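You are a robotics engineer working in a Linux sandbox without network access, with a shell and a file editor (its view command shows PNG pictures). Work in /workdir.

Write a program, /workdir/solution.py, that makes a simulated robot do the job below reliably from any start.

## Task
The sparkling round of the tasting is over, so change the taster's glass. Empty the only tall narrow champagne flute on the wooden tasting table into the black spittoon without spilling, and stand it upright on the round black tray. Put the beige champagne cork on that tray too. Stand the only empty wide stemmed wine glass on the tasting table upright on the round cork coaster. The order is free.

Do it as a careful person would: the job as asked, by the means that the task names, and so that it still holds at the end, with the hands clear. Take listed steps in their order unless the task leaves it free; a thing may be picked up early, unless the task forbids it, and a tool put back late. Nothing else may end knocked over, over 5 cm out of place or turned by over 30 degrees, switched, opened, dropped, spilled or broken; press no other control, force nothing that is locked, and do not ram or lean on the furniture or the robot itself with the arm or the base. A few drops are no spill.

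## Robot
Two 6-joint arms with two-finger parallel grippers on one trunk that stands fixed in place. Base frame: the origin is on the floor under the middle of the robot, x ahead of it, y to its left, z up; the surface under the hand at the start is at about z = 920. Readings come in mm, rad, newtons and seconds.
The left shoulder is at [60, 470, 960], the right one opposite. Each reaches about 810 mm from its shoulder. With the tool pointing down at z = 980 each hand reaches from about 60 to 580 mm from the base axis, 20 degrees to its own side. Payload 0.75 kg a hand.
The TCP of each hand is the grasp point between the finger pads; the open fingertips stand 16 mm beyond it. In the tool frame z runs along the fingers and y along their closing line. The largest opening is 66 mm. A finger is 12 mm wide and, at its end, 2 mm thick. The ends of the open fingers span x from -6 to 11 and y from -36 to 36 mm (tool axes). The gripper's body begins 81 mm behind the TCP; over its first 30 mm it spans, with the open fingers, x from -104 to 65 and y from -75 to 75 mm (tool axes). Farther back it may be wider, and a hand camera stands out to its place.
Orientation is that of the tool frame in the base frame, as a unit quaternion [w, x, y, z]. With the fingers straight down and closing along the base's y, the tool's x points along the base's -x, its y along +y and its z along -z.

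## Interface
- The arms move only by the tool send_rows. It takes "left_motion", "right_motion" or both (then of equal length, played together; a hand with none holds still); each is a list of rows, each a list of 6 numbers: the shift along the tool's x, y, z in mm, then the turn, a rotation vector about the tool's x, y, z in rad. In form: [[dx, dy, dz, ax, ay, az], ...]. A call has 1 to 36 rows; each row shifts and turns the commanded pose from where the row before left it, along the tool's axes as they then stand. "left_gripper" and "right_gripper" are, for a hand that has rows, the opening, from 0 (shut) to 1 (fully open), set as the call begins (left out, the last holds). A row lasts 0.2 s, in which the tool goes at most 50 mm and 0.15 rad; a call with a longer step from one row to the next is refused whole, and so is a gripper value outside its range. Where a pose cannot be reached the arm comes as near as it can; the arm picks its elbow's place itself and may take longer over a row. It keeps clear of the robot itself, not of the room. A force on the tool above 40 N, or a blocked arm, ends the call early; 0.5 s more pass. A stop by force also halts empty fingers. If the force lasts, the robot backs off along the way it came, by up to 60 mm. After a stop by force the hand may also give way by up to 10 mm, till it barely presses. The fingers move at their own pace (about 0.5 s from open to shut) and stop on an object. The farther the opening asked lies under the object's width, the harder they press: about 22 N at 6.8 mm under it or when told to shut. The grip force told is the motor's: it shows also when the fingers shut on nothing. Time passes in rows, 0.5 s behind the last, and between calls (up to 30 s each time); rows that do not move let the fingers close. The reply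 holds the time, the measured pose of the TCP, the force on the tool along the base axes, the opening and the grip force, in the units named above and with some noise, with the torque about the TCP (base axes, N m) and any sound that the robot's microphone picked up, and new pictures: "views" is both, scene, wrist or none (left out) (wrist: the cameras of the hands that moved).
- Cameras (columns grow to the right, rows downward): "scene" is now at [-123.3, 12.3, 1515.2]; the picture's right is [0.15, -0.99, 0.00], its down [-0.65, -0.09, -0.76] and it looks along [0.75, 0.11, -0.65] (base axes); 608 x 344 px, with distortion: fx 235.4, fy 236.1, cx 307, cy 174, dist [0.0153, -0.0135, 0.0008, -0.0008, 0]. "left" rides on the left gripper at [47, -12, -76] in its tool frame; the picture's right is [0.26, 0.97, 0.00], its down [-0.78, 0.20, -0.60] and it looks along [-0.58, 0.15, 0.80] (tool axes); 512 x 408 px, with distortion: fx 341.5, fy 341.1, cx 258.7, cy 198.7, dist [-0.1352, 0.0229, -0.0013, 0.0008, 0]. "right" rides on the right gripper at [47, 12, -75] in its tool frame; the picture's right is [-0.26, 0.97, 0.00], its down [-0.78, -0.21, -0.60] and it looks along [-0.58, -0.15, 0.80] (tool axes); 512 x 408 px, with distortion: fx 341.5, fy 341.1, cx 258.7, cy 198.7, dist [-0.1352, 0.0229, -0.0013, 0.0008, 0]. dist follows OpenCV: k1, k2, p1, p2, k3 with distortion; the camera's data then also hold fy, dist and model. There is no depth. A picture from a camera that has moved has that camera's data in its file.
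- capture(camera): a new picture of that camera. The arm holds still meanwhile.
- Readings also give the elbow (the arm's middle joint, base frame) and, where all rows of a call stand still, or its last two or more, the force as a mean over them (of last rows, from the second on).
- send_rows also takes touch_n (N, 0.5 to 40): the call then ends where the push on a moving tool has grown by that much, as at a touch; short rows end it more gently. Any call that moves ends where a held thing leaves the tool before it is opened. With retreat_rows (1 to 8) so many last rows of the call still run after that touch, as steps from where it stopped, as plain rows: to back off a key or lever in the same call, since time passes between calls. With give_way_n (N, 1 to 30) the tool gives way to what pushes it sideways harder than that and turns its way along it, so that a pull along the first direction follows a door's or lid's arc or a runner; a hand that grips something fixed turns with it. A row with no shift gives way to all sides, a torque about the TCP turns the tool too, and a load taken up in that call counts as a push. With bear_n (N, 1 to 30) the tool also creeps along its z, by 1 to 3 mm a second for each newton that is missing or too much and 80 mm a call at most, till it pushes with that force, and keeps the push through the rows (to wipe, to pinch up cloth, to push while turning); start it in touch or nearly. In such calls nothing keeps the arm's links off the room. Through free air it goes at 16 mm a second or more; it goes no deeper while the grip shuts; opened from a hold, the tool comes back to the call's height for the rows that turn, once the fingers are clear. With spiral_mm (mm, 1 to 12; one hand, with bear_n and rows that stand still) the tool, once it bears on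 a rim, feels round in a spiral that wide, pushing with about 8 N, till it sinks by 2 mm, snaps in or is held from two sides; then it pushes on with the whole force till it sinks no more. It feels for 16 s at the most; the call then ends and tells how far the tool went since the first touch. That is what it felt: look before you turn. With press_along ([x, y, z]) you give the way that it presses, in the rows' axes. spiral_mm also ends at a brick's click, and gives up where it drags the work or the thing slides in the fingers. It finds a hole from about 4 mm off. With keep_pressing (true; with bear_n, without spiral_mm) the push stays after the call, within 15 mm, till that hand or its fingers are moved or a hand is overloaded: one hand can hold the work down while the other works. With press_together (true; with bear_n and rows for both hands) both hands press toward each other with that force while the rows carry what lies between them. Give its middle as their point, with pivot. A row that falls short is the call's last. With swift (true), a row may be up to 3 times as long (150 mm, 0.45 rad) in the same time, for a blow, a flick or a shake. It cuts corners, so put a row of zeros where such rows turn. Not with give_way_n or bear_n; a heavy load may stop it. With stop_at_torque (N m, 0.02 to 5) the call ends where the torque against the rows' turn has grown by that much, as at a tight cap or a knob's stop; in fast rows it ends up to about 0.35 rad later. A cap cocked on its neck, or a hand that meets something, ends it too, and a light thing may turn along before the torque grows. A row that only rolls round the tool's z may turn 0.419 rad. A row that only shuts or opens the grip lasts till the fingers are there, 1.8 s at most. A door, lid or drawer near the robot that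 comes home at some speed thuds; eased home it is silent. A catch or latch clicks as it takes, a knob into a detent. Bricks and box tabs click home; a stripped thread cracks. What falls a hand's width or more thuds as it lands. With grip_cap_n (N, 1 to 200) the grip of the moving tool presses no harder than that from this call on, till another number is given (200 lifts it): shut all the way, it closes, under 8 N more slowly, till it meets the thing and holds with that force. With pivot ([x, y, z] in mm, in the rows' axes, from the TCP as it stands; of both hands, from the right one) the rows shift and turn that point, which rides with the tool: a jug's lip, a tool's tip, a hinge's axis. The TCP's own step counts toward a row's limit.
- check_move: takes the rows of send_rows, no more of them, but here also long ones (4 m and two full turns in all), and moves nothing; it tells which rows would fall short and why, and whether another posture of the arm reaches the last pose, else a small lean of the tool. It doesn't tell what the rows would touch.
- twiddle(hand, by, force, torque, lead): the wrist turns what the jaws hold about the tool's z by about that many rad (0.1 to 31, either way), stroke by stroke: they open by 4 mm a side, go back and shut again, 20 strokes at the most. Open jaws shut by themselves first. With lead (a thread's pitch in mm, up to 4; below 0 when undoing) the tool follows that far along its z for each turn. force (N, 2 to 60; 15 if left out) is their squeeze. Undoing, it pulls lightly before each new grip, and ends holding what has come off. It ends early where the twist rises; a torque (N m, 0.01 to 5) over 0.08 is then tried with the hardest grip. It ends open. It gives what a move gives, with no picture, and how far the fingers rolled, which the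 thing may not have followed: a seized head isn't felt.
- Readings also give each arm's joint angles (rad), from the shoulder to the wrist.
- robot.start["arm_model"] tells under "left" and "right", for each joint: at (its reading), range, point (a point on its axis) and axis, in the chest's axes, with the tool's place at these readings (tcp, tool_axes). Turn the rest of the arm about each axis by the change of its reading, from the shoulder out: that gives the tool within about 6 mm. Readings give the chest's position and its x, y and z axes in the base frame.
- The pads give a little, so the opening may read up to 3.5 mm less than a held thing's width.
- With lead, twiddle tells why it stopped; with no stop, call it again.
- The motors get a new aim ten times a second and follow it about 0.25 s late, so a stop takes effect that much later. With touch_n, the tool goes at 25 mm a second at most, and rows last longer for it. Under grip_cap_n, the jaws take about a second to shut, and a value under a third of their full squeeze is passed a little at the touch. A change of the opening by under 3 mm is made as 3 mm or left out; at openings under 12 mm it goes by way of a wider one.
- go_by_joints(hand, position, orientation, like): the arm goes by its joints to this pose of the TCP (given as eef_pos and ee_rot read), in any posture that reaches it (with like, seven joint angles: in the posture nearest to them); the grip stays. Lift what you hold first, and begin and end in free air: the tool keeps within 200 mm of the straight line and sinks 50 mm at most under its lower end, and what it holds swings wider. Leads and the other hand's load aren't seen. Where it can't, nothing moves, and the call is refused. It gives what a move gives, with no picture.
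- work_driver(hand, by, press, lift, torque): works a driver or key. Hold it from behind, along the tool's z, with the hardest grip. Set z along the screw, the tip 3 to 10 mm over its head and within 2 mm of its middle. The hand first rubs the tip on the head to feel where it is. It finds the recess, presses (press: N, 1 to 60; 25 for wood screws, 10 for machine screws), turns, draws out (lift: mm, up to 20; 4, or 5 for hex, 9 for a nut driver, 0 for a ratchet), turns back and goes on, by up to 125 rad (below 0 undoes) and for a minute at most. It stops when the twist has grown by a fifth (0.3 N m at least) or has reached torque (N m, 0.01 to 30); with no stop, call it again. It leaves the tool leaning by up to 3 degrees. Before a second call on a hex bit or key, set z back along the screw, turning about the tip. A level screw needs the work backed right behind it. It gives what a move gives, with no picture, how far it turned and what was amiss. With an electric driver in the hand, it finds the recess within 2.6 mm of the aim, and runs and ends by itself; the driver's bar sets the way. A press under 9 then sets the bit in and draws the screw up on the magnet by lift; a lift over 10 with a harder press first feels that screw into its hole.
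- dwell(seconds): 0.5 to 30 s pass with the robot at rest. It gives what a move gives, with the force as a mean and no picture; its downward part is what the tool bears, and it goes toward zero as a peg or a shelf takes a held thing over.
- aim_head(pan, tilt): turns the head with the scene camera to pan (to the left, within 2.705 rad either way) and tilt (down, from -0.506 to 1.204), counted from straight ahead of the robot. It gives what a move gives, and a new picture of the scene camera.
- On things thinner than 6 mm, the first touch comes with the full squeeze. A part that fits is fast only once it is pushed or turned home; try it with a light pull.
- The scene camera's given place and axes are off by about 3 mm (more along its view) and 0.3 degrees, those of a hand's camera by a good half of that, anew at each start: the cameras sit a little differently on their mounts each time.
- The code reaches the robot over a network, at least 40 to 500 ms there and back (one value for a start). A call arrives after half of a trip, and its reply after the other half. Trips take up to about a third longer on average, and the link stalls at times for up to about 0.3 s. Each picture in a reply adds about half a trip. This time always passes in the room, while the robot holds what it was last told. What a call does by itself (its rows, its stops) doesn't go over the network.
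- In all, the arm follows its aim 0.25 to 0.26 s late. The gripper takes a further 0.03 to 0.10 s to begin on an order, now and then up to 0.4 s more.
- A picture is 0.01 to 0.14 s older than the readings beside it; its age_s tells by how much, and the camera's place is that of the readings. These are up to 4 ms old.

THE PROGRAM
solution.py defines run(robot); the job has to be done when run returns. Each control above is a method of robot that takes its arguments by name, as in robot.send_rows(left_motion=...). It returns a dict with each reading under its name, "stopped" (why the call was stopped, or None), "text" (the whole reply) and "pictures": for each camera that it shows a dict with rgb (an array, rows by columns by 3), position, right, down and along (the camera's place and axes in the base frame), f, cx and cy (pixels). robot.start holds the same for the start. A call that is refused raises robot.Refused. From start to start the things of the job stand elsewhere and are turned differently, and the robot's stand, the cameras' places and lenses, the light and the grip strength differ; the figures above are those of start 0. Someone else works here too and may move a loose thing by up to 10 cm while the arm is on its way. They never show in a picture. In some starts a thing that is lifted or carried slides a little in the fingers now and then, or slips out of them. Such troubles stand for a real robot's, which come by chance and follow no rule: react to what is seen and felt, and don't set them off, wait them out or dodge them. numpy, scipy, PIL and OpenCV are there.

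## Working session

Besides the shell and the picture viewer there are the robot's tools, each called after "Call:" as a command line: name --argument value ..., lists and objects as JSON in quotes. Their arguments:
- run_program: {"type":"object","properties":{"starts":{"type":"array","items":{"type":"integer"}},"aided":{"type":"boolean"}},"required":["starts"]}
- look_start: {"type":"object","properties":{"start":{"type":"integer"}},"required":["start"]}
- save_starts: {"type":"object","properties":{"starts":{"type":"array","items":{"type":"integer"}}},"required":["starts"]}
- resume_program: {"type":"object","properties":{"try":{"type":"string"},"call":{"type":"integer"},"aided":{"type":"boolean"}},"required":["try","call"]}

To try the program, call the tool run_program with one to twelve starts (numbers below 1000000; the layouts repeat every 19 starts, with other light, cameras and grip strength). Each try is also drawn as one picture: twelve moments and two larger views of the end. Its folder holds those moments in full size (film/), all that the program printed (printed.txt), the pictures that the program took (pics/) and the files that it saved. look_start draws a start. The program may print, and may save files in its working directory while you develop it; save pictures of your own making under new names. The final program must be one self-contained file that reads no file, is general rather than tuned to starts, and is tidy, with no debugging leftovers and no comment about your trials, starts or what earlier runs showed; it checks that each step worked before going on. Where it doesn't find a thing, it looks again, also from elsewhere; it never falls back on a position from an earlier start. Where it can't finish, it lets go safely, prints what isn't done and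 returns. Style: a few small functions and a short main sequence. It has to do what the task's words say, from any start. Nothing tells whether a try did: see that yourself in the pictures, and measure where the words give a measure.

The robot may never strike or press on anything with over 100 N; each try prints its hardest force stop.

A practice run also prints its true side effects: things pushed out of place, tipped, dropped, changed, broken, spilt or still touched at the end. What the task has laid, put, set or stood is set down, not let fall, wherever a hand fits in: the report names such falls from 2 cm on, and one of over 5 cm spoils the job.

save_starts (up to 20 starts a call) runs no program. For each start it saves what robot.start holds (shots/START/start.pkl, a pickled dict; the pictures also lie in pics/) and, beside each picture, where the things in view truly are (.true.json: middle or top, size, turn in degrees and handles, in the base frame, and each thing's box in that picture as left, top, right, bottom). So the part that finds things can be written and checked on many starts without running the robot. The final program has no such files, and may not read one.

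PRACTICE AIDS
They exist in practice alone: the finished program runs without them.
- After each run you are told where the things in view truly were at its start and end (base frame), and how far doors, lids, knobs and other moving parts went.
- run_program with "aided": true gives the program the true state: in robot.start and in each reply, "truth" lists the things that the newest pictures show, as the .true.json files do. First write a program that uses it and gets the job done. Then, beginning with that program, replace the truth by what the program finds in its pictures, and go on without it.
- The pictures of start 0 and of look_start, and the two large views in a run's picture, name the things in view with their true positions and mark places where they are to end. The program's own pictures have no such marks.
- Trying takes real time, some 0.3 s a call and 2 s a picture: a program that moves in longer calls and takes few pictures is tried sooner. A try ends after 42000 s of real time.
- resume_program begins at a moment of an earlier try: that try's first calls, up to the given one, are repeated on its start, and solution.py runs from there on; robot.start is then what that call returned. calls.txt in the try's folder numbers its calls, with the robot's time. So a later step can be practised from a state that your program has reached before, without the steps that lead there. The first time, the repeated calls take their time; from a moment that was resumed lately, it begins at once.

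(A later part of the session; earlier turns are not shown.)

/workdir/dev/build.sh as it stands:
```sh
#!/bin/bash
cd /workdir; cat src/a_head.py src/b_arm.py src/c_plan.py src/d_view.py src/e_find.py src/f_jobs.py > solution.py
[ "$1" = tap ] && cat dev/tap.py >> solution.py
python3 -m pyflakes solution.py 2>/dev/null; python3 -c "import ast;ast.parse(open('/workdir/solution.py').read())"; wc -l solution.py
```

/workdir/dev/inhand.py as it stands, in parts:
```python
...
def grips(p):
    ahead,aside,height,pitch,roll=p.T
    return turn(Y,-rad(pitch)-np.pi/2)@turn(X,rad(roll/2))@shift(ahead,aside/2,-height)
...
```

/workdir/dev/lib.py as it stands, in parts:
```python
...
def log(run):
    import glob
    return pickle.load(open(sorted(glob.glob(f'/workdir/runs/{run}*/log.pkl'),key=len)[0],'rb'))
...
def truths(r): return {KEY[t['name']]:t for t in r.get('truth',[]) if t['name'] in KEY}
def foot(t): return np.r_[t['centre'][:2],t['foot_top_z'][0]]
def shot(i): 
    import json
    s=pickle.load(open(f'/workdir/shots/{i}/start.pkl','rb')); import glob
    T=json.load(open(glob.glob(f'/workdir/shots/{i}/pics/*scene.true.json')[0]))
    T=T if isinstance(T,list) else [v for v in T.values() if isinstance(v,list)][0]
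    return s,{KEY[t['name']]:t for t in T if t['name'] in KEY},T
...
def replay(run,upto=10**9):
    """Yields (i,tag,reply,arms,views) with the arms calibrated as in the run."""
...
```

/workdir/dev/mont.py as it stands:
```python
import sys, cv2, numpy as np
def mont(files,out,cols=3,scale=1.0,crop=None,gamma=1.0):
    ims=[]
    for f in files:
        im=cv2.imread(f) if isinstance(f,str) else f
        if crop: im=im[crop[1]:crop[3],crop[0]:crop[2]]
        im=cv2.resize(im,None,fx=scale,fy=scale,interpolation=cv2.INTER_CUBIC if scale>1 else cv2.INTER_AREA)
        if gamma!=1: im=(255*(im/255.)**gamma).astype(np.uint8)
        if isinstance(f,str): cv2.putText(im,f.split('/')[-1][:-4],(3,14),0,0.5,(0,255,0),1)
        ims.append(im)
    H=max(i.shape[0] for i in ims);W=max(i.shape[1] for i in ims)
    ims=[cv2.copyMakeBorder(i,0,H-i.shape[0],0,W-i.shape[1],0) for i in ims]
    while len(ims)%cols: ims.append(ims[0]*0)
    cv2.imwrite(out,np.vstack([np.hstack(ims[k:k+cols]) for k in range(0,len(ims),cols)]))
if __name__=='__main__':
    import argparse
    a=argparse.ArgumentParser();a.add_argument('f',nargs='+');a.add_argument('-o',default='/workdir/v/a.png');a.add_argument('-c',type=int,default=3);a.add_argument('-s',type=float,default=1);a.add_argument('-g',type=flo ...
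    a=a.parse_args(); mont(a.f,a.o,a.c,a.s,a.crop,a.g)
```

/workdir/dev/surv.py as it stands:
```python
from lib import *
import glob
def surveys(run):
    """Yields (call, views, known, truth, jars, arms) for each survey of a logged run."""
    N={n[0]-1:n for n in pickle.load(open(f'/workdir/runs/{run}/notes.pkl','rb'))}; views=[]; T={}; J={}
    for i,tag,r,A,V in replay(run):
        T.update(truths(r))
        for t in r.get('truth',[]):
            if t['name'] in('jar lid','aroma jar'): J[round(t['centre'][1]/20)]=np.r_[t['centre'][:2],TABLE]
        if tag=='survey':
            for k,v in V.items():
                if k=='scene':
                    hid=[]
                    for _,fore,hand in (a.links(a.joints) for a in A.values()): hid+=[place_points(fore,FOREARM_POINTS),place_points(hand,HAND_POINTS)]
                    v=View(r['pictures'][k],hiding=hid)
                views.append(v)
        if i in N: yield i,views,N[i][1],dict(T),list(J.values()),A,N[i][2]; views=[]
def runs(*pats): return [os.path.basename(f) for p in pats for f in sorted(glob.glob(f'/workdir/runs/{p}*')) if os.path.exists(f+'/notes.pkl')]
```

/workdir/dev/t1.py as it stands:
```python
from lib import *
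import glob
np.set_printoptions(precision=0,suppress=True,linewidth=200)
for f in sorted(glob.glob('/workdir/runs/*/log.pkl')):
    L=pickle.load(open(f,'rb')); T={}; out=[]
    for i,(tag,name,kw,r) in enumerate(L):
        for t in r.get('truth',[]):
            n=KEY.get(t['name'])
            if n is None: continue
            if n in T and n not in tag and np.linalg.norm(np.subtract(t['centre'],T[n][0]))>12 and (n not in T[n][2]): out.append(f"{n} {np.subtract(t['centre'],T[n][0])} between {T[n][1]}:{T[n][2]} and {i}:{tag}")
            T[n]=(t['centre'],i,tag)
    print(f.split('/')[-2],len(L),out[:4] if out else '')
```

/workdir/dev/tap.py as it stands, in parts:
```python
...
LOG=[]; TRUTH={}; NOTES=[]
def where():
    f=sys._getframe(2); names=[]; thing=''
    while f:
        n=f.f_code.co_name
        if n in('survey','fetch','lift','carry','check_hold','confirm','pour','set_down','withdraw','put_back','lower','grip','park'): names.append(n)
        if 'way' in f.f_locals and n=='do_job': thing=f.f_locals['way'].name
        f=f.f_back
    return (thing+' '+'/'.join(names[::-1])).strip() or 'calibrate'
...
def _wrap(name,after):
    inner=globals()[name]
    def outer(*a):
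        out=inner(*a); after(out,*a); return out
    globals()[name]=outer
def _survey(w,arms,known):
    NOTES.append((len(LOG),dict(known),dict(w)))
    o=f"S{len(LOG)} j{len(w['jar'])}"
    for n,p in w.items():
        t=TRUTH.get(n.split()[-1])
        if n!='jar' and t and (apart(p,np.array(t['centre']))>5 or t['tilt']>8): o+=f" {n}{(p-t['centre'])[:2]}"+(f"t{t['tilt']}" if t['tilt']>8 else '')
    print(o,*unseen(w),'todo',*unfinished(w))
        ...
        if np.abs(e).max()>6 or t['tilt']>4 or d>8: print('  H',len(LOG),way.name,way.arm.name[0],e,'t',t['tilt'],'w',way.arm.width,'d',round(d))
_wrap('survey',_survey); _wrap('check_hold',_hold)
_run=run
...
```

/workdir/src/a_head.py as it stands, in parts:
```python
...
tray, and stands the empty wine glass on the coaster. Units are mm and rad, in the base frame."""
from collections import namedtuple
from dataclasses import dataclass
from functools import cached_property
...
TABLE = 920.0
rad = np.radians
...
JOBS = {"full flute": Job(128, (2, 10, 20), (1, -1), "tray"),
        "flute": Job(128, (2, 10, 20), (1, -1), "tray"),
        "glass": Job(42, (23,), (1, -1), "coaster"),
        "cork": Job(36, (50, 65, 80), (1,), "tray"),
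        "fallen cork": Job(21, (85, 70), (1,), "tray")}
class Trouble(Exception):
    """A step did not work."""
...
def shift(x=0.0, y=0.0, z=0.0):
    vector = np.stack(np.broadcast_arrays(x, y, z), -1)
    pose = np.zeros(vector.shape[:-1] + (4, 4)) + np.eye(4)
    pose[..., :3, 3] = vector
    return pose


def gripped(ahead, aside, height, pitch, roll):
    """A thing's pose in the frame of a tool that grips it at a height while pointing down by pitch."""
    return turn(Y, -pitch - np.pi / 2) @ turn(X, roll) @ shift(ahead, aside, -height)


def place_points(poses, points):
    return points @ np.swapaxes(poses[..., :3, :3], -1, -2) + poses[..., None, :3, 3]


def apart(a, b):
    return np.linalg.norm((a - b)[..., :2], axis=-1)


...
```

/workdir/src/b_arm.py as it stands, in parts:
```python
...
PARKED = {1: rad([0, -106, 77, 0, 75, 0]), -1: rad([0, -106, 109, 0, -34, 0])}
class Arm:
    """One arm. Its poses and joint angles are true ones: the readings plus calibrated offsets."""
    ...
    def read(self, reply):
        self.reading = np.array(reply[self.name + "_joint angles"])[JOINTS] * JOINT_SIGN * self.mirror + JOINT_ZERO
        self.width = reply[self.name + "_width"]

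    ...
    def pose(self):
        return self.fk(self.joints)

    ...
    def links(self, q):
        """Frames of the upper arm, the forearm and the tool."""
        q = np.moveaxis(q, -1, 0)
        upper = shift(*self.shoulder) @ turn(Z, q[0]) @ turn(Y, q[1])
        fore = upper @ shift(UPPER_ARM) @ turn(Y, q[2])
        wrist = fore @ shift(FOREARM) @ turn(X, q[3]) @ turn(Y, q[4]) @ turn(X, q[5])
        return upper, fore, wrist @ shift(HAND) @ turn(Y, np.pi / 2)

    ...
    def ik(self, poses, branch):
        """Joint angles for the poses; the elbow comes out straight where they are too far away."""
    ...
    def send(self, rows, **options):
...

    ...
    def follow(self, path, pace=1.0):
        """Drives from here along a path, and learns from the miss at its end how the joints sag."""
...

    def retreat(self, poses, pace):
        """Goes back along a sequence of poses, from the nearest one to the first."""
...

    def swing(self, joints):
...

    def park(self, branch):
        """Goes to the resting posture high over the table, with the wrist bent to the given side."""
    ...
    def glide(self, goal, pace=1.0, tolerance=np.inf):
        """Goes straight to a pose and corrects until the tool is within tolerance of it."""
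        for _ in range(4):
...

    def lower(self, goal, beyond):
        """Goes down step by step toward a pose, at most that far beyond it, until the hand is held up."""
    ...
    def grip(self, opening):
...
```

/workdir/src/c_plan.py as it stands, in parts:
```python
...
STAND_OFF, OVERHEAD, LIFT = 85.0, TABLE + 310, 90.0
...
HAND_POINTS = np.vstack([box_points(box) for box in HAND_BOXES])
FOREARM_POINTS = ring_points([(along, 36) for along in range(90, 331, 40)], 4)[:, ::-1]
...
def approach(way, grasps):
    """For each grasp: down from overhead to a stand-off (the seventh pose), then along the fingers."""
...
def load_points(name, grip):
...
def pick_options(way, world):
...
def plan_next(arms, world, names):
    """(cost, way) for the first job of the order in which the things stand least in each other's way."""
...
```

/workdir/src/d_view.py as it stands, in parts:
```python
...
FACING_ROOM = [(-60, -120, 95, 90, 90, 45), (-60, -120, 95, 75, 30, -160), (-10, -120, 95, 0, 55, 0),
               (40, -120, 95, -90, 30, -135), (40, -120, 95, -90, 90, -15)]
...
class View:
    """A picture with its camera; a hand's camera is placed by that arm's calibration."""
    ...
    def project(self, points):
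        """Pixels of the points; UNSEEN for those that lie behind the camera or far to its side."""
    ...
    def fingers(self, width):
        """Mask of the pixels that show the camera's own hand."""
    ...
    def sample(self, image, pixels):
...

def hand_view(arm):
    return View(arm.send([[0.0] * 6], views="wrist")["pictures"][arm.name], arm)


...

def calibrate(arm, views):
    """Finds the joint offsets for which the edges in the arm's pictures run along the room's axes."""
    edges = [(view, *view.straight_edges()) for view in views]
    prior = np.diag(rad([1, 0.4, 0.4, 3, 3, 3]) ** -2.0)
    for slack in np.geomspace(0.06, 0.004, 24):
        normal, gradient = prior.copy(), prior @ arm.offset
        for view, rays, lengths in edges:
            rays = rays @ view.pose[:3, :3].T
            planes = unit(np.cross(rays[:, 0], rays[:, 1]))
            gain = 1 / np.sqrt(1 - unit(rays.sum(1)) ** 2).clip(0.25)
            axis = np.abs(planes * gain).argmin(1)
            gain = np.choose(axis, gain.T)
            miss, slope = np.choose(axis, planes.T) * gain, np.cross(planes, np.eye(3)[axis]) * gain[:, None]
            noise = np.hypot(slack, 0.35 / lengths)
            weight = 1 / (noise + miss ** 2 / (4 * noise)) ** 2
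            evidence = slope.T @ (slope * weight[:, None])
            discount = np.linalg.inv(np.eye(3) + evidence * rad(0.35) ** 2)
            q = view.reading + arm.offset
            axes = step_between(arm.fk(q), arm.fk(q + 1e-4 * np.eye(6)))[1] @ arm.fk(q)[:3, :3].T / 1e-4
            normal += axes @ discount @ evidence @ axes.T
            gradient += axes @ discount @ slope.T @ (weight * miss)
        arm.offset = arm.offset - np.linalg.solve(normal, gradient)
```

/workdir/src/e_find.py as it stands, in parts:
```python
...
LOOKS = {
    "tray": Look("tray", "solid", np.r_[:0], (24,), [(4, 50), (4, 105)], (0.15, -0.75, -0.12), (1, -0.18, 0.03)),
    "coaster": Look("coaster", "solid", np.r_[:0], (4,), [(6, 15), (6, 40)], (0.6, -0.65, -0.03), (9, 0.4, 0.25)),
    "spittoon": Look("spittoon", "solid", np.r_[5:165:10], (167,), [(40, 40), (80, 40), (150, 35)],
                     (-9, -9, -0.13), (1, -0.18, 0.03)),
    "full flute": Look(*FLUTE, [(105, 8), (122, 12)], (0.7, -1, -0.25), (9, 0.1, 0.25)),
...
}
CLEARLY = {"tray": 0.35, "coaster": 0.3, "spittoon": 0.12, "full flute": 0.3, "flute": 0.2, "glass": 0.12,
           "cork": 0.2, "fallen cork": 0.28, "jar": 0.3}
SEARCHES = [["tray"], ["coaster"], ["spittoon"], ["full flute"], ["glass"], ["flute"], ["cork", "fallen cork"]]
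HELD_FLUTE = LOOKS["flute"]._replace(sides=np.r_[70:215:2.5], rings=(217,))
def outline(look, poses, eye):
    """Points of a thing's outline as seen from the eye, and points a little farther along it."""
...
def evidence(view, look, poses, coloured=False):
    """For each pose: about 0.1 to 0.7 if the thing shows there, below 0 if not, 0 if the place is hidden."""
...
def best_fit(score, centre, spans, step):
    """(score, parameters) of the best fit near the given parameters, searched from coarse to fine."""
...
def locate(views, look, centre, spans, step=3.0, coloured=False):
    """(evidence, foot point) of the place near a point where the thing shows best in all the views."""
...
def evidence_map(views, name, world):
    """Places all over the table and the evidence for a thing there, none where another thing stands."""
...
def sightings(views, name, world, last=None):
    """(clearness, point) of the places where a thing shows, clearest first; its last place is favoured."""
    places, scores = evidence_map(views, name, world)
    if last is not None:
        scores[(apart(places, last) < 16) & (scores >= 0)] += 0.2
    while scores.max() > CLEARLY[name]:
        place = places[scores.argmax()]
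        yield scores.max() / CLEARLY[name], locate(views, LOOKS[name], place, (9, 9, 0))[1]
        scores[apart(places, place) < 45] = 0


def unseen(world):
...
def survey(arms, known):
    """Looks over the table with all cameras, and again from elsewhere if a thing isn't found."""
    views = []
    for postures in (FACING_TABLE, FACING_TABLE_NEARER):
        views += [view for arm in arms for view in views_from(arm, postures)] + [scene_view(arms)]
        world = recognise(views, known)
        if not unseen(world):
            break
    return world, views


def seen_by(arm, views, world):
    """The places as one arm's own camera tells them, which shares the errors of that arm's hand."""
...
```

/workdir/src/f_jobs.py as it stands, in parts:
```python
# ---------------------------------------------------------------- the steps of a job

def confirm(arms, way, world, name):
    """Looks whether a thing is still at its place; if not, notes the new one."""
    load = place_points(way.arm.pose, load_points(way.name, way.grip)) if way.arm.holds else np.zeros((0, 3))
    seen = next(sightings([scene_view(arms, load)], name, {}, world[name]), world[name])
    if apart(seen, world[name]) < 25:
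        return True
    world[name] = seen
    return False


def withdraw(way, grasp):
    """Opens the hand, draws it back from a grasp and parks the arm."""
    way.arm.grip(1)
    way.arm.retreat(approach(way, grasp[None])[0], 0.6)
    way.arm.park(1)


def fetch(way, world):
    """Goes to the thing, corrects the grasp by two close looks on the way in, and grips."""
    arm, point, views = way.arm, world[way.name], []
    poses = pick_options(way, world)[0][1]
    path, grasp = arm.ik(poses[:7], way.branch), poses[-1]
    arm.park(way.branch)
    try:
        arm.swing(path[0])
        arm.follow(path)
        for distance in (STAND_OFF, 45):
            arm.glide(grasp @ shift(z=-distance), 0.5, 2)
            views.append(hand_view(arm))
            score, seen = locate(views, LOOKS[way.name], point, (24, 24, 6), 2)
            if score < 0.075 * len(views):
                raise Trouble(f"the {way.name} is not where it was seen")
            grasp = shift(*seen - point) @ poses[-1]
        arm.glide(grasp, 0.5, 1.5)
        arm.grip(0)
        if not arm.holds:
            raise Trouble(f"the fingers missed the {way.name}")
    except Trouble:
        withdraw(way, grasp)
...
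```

```bash
cd /workdir/dev && sed -i 's/for i,(tag,name,kw,r) in enumerate(L):/for i,e in enumerate(L):\n        tag,r=str(e[0]),e[-1]\n        if not isinstance(r,dict): continue/' t1.py && python3 t1.py | cut -c1-300
```

```text
003_start18 58 
003_start9 58 
005_start9 43 
008_start0 19 
009_start0 164 ['flute [ 8. 34.  3.] between 41:before pour and 42:before pour', 'flute [-5.  2. 12.] between 42:before pour and 43:before pour', 'flute [ -3. -20.  -8.] between 46:before pour and 47:before pour', 'flute [ 1.  3. 12.] between 52:pour75 and 53:pour75']
010_start1 150 ['flute [ 2. 26. 19.] between 84:before pour and 85:before pour', 'flute [ -6. -28.  22.] between 86:before pour and 87:before pour', 'flute [ 5. 44. 65.] between 87:before pour and 88:before pour', 'flute [ -4. -21. -73.] between 89:before pour and 90:before pour']
010_start2 156 ['flute [ 3. 33. 22.] between 84:before pour and 85:before pour', 'flute [ -6. -20.  23.] between 86:before pour and 87:before pour', 'flute [ 3. 35. 40.] between 87:before pour and 88:before pour', 'flute [ -3. -26. -55.] between 90:before pour and 91:before pour']
010_start3 156 ['flute [-8. 40. 16.] between 49:before pour and 50:before pour', 'flute [ 2. -3. 25.] between 51:before pour and 52:before pour', 'flute [-5. 26. 34.] between 52:before pour and 53:before pour', 'flute [ 11. -65. -79.] between 54:before pour and 55:before pour']
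010_start4 164 ['flute [-19. -32.   4.] between 47:before pour and 48:before pour', 'flute [10. 17. 19.] between 49:before pour and 50:before pour', 'flute [-13. -23.  39.] between 50:before pour and 51:before pour', 'flute [ -8. -10.  15.] between 51:before pour and 52:before pour']
011_start100 155 ['flute [ 8. 28.  5.] between 86:before pour and 87:before pour', 'flute [-1.  4. 13.] between 87:before pour and 88:before pour', 'flute [ -6. -19.  13.] between 88:before pour and 89:before pour', 'flute [ 7. 34. 56.] between 89:before pour and 90:before pour']
011_start101 156 ['flute [ 9. 35.  8.] between 42:before pour and 43:before pour', 'flute [ -3. -11.  33.] between 45:before pour and 46:before pour', 'flute [ 8. 28. 36.] between 46:before pour and 47:before pour', 'flute [-14. -47. -81.] between 48:before pour and 49:before pour']
011_start102 164 ['flute [ 1. 14.  3.] between 87:before pour and 88:before pour', 'flute [ 0.  0. 17.] between 88:before pour and 89:before pour', 'flute [ -5. -29.  17.] between 92:before pour and 93:before pour', 'flute [ 8. 40. 72.] between 93:before pour and 94:before pour']
011_start103 156 ['flute [-6. 31. 11.] between 45:before pour and 46:before pour', 'flute [-2. -3. 46.] between 47:before pour and 48:before pour', 'flute [-5. 24. 27.] between 48:before pour and 49:before pour', 'flute [ 12. -56. -96.] between 50:before pour and 51:before pour']
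011_start104 149 ['flute [13. 24. 10.] between 42:before pour and 43:before pour', 'flute [ -6. -10.  30.] between 44:before pour and 45:before pour', 'flute [15. 27. 39.] between 45:before pour and 46:before pour', 'flute [-23. -42. -82.] between 47:before pour and 48:before pour']
011_start105 161 ['flute [-3. 26. 14.] between 45:before pour and 46:before pour', 'flute [  1. -23.  14.] between 50:before pour and 51:before pour', 'flute [ 1. 37. 60.] between 51:before pour and 52:before pour', 'flute [ -2. -21. -65.] between 54:before pour and 55:before pour']
011_start106 153 ['flute [-4. 33. 13.] between 46:before pour and 47:before pour', 'flute [  3. -11.  34.] between 48:before pour and 49:before pour', 'flute [-4. 27. 32.] between 49:before pour and 50:before pour', 'flute [  7. -51. -84.] between 51:before pour and 52:before pour']
015_start1 166 ['flute [-3. 30. 10.] between 43:before pour and 44:before pour', 'flute [-1.  3. 12.] between 44:before pour and 45:before pour', 'flute [  2. -15.  12.] between 45:before pour and 46:before pour', 'flute [-3. 33. 48.] between 46:before pour and 47:before pour']
015_start102 158 ['flute [10. 32. 12.] between 43:before pour and 44:before pour', 'flute [ -5. -15.  14.] between 45:before pour and 46:before pour', 'flute [ 7. 35. 51.] between 46:before pour and 47:before pour', 'flute [-11. -49. -78.] between 48:before pour and 49:before pour']
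015_start107 158 ['flute [ 3. 29. 11.] between 88:before pour and 89:before pour', 'flute [ -2. -19.   7.] between 93:before pour and 94:before pour', 'flute [ 3. 34. 49.] between 94:before pour and 95:before pour', 'flute [ -3. -46. -69.] between 96:before pour and 97:before pour']
015_start108 161 ['coaster [ 7. 28.  0.] between 43:flute lifted and 44:flute lifted', 'flute [-4.  0. 33.] between 47:before pour and 48:before pour', 'flute [-30.   3.  71.] between 49:before pour and 50:before pour', 'flute [36. -3. 64.] between 50:before pour and 51:before pour']
017_start0 229 
017_start102 224 
017_start108 239 ['tray [ 58. -15.   0.] between 54:cork fetch and 55:cork fetch']
018_start1 226 
018_start10 154 ['glass [-15.  -7.  -1.] between 147:survey and 148:survey']
018_start15 223 
018_start17 221 
018_start2 360 
018_start3 236 
018_start4 281 
018_start9 305 
```

```bash
cd /workdir/dev && sed -i "s/if n in T and n not in tag/if n in T and 'pour' not in tag and n not in tag/" t1.py && python3 t1.py | grep '\[' | cut -c1-400; python3 - <<'E'
from lib import *
L=log('015_start108')
for i in range(38,48):
    r=L[i][-1]; T=truths(r); print(i,L[i][0],r['clock'],r['left_eef_pos'],r['right_eef_pos'],{k:T[k]['centre'] for k in('coaster','flute') if k in T})
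E
```

```text
015_start108 161 ['coaster [ 7. 28.  0.] between 43:flute lifted and 44:flute lifted', 'tray [-8. 28.  0.] between 59:flute above and 60:flute above', 'cork [15.  4. -1.] between 158:lower and 159:lower']
017_start108 239 ['tray [ 58. -15.   0.] between 54:cork fetch and 55:cork fetch']
018_start10 154 ['glass [-15.  -7.  -1.] between 147:survey and 148:survey']
38 flute at 103.5 [370.0, 473.5, 1261.0] [318.3, -31.9, 1061.2] {'coaster': [320.0, 97.0, 923.0], 'flute': [313.0, -17.0, 1030.0]}
39 flute at 105.4 [369.9, 473.5, 1261.0] [318.4, -31.7, 1060.8] {'coaster': [320.0, 97.0, 923.0], 'flute': [309.0, -21.0, 1031.0]}
40 flute shut 106.2 [369.9, 473.5, 1261.1] [318.4, -31.6, 1060.8] {'coaster': [320.0, 97.0, 923.0], 'flute': [309.0, -21.0, 1031.0]}
41 flute shut 108.3 [369.9, 473.5, 1261.1] [319.0, -31.0, 1093.0] {'coaster': [320.0, 97.0, 923.0], 'flute': [310.0, -20.0, 1064.0]}
42 flute lifted 109.2 [369.8, 473.5, 1261.1] [319.0, -31.0, 1093.4] {'coaster': [320.0, 97.0, 923.0], 'flute': [310.0, -20.0, 1064.0]}
43 flute lifted 110.7 [369.8, 473.5, 1261.1] [318.9, -31.0, 1105.1] {'coaster': [320.0, 97.0, 923.0], 'flute': [311.0, -20.0, 1076.0]}
44 flute lifted 115.2 [369.7, 473.5, 1261.2] [388.5, 64.4, 1135.1] {'coaster': [327.0, 125.0, 923.0], 'flute': [376.0, 77.0, 1049.0]}
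45 flute lifted 116.5 [369.7, 473.5, 1261.2] [390.0, 65.0, 1135.6] {'coaster': [327.0, 125.0, 923.0], 'flute': [378.0, 77.0, 1049.0]}
46 before pour 117.3 [369.7, 473.5, 1261.3] [390.1, 65.1, 1135.8] {'coaster': [327.0, 125.0, 923.0], 'flute': [378.0, 77.0, 1050.0]}
47 before pour 118.7 [369.7, 473.5, 1261.3] [390.2, 65.3, 1136.0] {'coaster': [327.0, 125.0, 923.0], 'flute': [378.0, 78.0, 1050.0]}
```

```bash
cd /workdir/dev && cat > t1.py <<'E'
from cover import *
np.set_printoptions(precision=0,suppress=True,linewidth=200)
for off,p in((10,45),(20,45),(30,45),(20,52),(15,52),(25,52),(20,58)):
  out=f'{off} {p}:'
  for name,hs in(('spittoon',('left','right')),('coaster',('right',)),('tray',('left','right'))):
    for h in hs:
      f=[]
      for i in range(19):
        t=foot(shot(i)[1][name]); a=A[h]; v=V[h]; d=t[:2]-a.shoulder[:2]
        w=np.degrees(np.arctan2(d[1],d[0]))*a.side+off
        v.reading=rad([np.clip(w,-50,30),-125,95,0,p,160])*a.mirror
        pts=next(outline(LOOKS[name],shift(*t)[None],v.pose[:3,3])); f.append(v.sample(v.clear,v.project(pts)).mean())
      out+=f' {name[:4]}/{h[0]} {min(f):.2f} {np.mean(f):.2f}'
  print(out)
E
python3 t1.py
```

```text
10 45: spit/l 1.00 1.00 spit/r 1.00 1.00 coas/r 1.00 1.00 tray/l 0.96 1.00 tray/r 0.62 0.80
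20 45: spit/l 0.82 0.91 spit/r 0.86 0.91 coas/r 1.00 1.00 tray/l 0.75 0.94 tray/r 0.75 0.99
30 45: spit/l 0.18 0.60 spit/r 0.11 0.31 coas/r 0.54 0.93 tray/l 0.33 0.68 tray/r 0.67 0.95
20 52: spit/l 0.70 0.77 spit/r 0.73 0.90 coas/r 0.67 0.97 tray/l 0.71 0.79 tray/r 0.92 0.99
15 52: spit/l 0.98 0.99 spit/r 1.00 1.00 coas/r 0.67 0.97 tray/l 0.96 0.99 tray/r 0.83 0.98
25 52: spit/l 0.55 0.61 spit/r 0.57 0.72 coas/r 0.62 0.84 tray/l 0.58 0.66 tray/r 0.79 0.94
20 58: spit/l 0.71 0.78 spit/r 0.71 0.95 coas/r 0.71 0.97 tray/l 0.71 0.80 tray/r 0.79 0.89
```

```bash
cd /workdir && python3 - <<'E'
def sub(f,a,b):
    s=open(f).read(); assert s.count(a)==1,(f,a,s.count(a)); open(f,'w').write(s.replace(a,b))
sub('src/a_head.py','from collections import namedtuple','from collections import Counter, namedtuple')
f='src/d_view.py'
s=open(f).read()
a=s.index('def hand_view'); b=s.index('def calibrate')
s=s[:a]+'''def hand_view(arm, hiding=()):
    return View(arm.send([[0.0] * 6], views="wrist")["pictures"][arm.name], arm, hiding)


def views_from(arm, postures, hiding=()):
    """Pictures by the hand's camera from these postures; the arm ends parked."""
    views = []
    for posture in postures:
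        arm.swing(rad(posture) * arm.mirror)
        views.append(hand_view(arm, hiding))
    arm.park(1)
    return views


def facing(arm, point):
    """The posture in which the hand's camera sees a point of the table between the fingers."""
    x, y, _ = point - arm.shoulder
    return np.clip(np.degrees(np.arctan2(y * arm.side, x)) + 12, -48, 30), -125, 95, 0, 46, 160


def bulk(arm):
    """Points round the forearm and round the hand, which hide what lies behind them."""
    _, fore, hand = arm.links(arm.joints)
    return [place_points(fore, FOREARM_POINTS), place_points(hand, HAND_POINTS)]


def scene_view(robot, hiding):
    return View(robot.aim_head(pan=0.1, tilt=0.7)["pictures"]["scene"], hiding=hiding)


'''+s[b:]
open(f,'w').write(s)
f='src/e_find.py'
sub(f,'''        views += [view for arm in arms for view in views_from(arm, postures)] + [scene_view(arms)]
''','''        views += [view for arm in arms for view in views_from(arm, postures)]
        views.append(scene_view(arms[0].robot, bulk(arms[0]) + bulk(arms[1])))
''')
sub(f,'(scores >= 0)] += 0.2','(scores > 0.08)] += 0.2')
sub(f,'''{"tray": 0.35, "coaster": 0.3, "spittoon": 0.12, "full flute": 0.3, "flute": 0.2, "glass": 0.12,
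           "cork": 0.2, "fallen cork": 0.28, "jar": 0.3}''','''{"tray": 0.5, "coaster": 0.5, "spittoon": 0.4, "full flute": 0.3, "flute": 0.22, "glass": 0.17,
           "cork": 0.2, "fallen cork": 0.26, "jar": 0.25}''')
open('src/f_jobs.py','w').write('''# ---------------------------------------------------------------- the steps of a job

def still_there(arms, way, world, name):
    """Looks with the head and the free hand whether a thing is at its place; if not, notes the new one."""
    free, hiding = arms[way.arm is arms[0]], bulk(way.arm)
    if way.arm.holds:
        hiding.append(place_points(way.arm.pose, load_points(way.name, way.grip)))
    views = views_from(free, [facing(free, world[name])], hiding) + [scene_view(free.robot, hiding + bulk(free))]
    places, scores = evidence_map(views, name, {})
    distance = apart(places, world[name])
    elsewhere = scores * (distance > 28) * (distance < 140)
    if elsewhere.max() < max(0.15, 0.06 + 1.1 * scores[distance < 16].max(initial=0)):
        return True
    world[name] = locate(views, LOOKS[name], places[elsewhere.argmax()], (15, 15, 0))[1]
    return False


def withdraw(way, grasp):
    """Opens the hand, draws it back from a grasp and parks the arm."""
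    way.arm.grip(1)
    way.arm.retreat(approach(way, grasp[None])[0], 0.6)
    way.arm.park(1)


def fetch(way, world):
    """Goes to the thing, corrects the grasp by two close looks on the way in, and grips."""
    arm, options, point, views = way.arm, pick_options(way, world), world.pop(way.name), []
    if not options:
        raise Trouble(f"there is no way to the {way.name}")
    poses = options[0][1]
    path, grasp = arm.ik(poses[:7], way.branch), poses[-1]
    arm.park(way.branch)
    try:
        arm.swing(path[0])
        arm.follow(path)
        for distance, enough in ((STAND_OFF, 0.05), (45, 0.13)):
            arm.glide(grasp @ shift(z=-distance), 0.5, 2)
            views.append(hand_view(arm))
            score, seen = locate(views, LOOKS[way.name], point, (24, 24, 6), 2)
            if score < enough:
                raise Trouble(f"the {way.name} is not where it was seen")
            grasp = shift(*seen - point) @ poses[-1]
        arm.glide(grasp, 0.5, 1.5)
        arm.grip(0)
        if not arm.holds:
            raise Trouble(f"the fingers missed the {way.name}")
    except Trouble:
        withdraw(way, grasp)
        raise
    world[way.name] = seen


def check_hold(way):
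    """Makes sure that the thing is in the hand. A flute is looked at; returns how far it has slid."""
    before, view = way.grip, hand_view(way.arm)
    if not way.arm.holds:
        raise Trouble(f"the {way.name} has slipped out of the fingers")
    if "flute" in way.name:
        scale = np.array([1, 0.5, 1, rad(1), rad(0.5)])
        centre = (0, 0, JOBS[way.name].height + 36, -np.degrees(np.arcsin(before[2, 2])), 0)
        score, fit = best_fit(lambda fits: evidence(view, HELD_FLUTE, way.arm.pose @ gripped(*(fits * scale).T)),
                              centre, (6, 6, 48, 18, 3), 3.0)
        if score > 0.12:
            way.grip = gripped(*fit * scale * (1, 0, 1, 1, 0))
    return np.linalg.norm(way.grip[:3, 3] - before[:3, 3])


def lift(way):
    way.arm.glide(shift(z=LIFT) @ way.arm.pose, 0.4)
    if check_hold(way) > 25:
        raise Trouble(f"the {way.name} has slipped in the fingers")


def carry(arms, way, world, stage, target=None):
    """Takes the thing to where a stage begins, anew if it slides or the target moves; returns the stage's poses."""
    for _ in range(4):
        _, legs, poses = stage(way, world, way.arm.pose)
        if legs is None:
            break
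        course = poses @ way.grip
        for leg in legs:
            if np.ptp(leg, axis=0).max() > 0.02:
                way.arm.follow(leg, 0.6)
        if check_hold(way) < 15 and (target is None or still_there(arms, way, world, target)):
            return course @ np.linalg.inv(way.grip)
    raise Trouble(f"there is no way to take the {way.name} on")


def pour(way, poses):
    """Tilts the flute over the spittoon, lets it drain, and rights it again."""
    arm = way.arm
    path = arm.ik(poses, way.branch)
    try:
        arm.glide(poses[0], 0.5, 3)
        arm.follow(path[:9], 0.6)
        arm.glide(poses[8], 0.5, 2)
        arm.follow(path[9:], 0.3)
        arm.robot.dwell(seconds=2)
    finally:
        arm.retreat(poses, 0.7)


def set_down(way, world, goal):
    """Lowers the thing until it stands, lets go and leaves."""
    way.arm.glide(shift(z=52) @ goal, 0.4, 2)
    way.arm.lower(goal, 20)
    world[way.name] = (goal @ way.grip)[:3, 3]
    withdraw(way, way.arm.pose)


def put_back(arms, way, world):
    """Ends a job that went wrong: sets down what is still held, if possible where it came from."""
    goal = shift(z=TABLE - (way.arm.pose @ way.grip)[2, 3]) @ way.arm.pose
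    with suppress(Trouble):
        goal = carry(arms, way, world, plan_return)[-1] if way.arm.holds else goal
    if way.arm.holds:
        set_down(way, world, goal)
    else:
        del world[way.name]
        withdraw(way, way.arm.pose)


def do_job(arms, way, world):
    fetch(way, world)
    try:
        lift(way)
        if way.name == "full flute":
            pour(way, carry(arms, way, world, plan_pour, "spittoon"))
            way.name, world["flute"] = "flute", world.pop("full flute")
        set_down(way, world, carry(arms, way, world, plan_place, JOBS[way.name].target)[-1])
    except Trouble:
        put_back(arms, way, world)
        raise


def attempt(arms, way, world):
    """Tries a job; a trouble is passed on only if the arm could not get clear of the table after it."""
    try:
        do_job(arms, way, world)
    except Trouble as trouble:
        print("Trouble:", trouble)
        if np.abs(way.arm.joints - PARKED[1]).max() > 0.3:
            raise


def unfinished(world):
    """The things that are seen, but not on their targets or still full."""
    room = {"tray": 115, "coaster": 13}
    return [name for name, job in JOBS.items() if name in world and (
        name == "full flute" or job.target not in world or apart(world[name], world[job.target]) > room[job.target])]


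def run(robot):
    arms, world, tries = [Arm(robot, name) for name in ("left", "right")], {}, Counter()
    try:
        for arm in arms:
            calibrate(arm, views_from(arm, FACING_ROOM))
        while True:
            world, views = survey(arms, world)
            _, way = plan_next(arms, world, [name for name in unfinished(world) if tries[name] < 4])
            if way is None:
                break
            tries[way.name] += 1
            world.update(seen_by(way.arm, views, world))
            attempt(arms, way, world)
    except (Trouble, robot.Refused) as trouble:
        print("Giving up:", trouble)
        for arm in arms:
            with suppress(Trouble):
                arm.grip(1)
    print("Not done:", unfinished(world) or "nothing", "- not found:", unseen(world) or "nothing")
''')
sub('src/a_head.py','from dataclasses','from contextlib import suppress\nfrom dataclasses')
sub('dev/tap.py',"'confirm'","'still_there'")
sub('dev/tap.py',"def _survey(w,arms,known):\n","def _survey(w,arms,known):\n    w=w[0]\n")
sub('dev/tap.py',"_wrap('survey',_survey);","def _there(ok,arms,way,world,name):\n    if not ok: print('  MOVED',len(LOG),name,world[name][:2],TRUTH[name]['centre'])\n_wrap('still_there',_there); _wrap('survey',_survey);")
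E
dev/build.sh tap; cd dev; python3 - <<'E'
from surv import *
np.set_printoptions(precision=0,suppress=True,linewidth=200)
for run in runs('017','018'):
    out=run[9:]
    for i,tag,r,A,V in replay(run):
        if tag.endswith('check_hold') and 'flute' in tag and V:
            v=list(V.values())[0]; scale=np.array([1,.5,1,rad(1),rad(.5)]); T=truths(r)
            pitch=-np.degrees(np.arcsin(v.arm.pose[2,2]))
            sc,fit=best_fit(lambda f:evidence(v,HELD_FLUTE,v.arm.pose@gripped(*(f*scale).T)),(0,0,164,round(pitch),0),(6,6,48,18,3),3.)
            out+=f' {sc:.2f} h{fit[2]:.0f} p{fit[3]-pitch:.0f} |'
    print(out,flush=True)
E
```

```text
1024 solution.py
0 0.22 h125 p-4 | 0.26 h124 p-1 | 0.21 h124 p-0 |
102 0.25 h126 p-3 | 0.24 h129 p2 | 0.23 h127 p-3 |
108 0.30 h130 p-4 | 0.31 h126 p0 | 0.28 h126 p0 |
1 0.25 h125 p-2 | 0.24 h126 p-2 | 0.20 h114 p-1 |
10 0.22 h125 p-4 | 0.20 h124 p1 | 0.20 h126 p-2 |
15 0.21 h126 p-2 | 0.26 h124 p-1 | 0.23 h123 p-4 |
17 0.25 h125 p-3 | 0.27 h126 p0 | 0.23 h125 p-3 |
2 0.25 h124 p-4 | 0.25 h125 p1 | 0.23 h124 p-4 |
3 0.31 h125 p-4 | 0.29 h125 p2 | 0.26 h122 p-1 |
4 0.24 h125 p-4 | 0.24 h126 p2 | 0.24 h123 p-4 |
9
```

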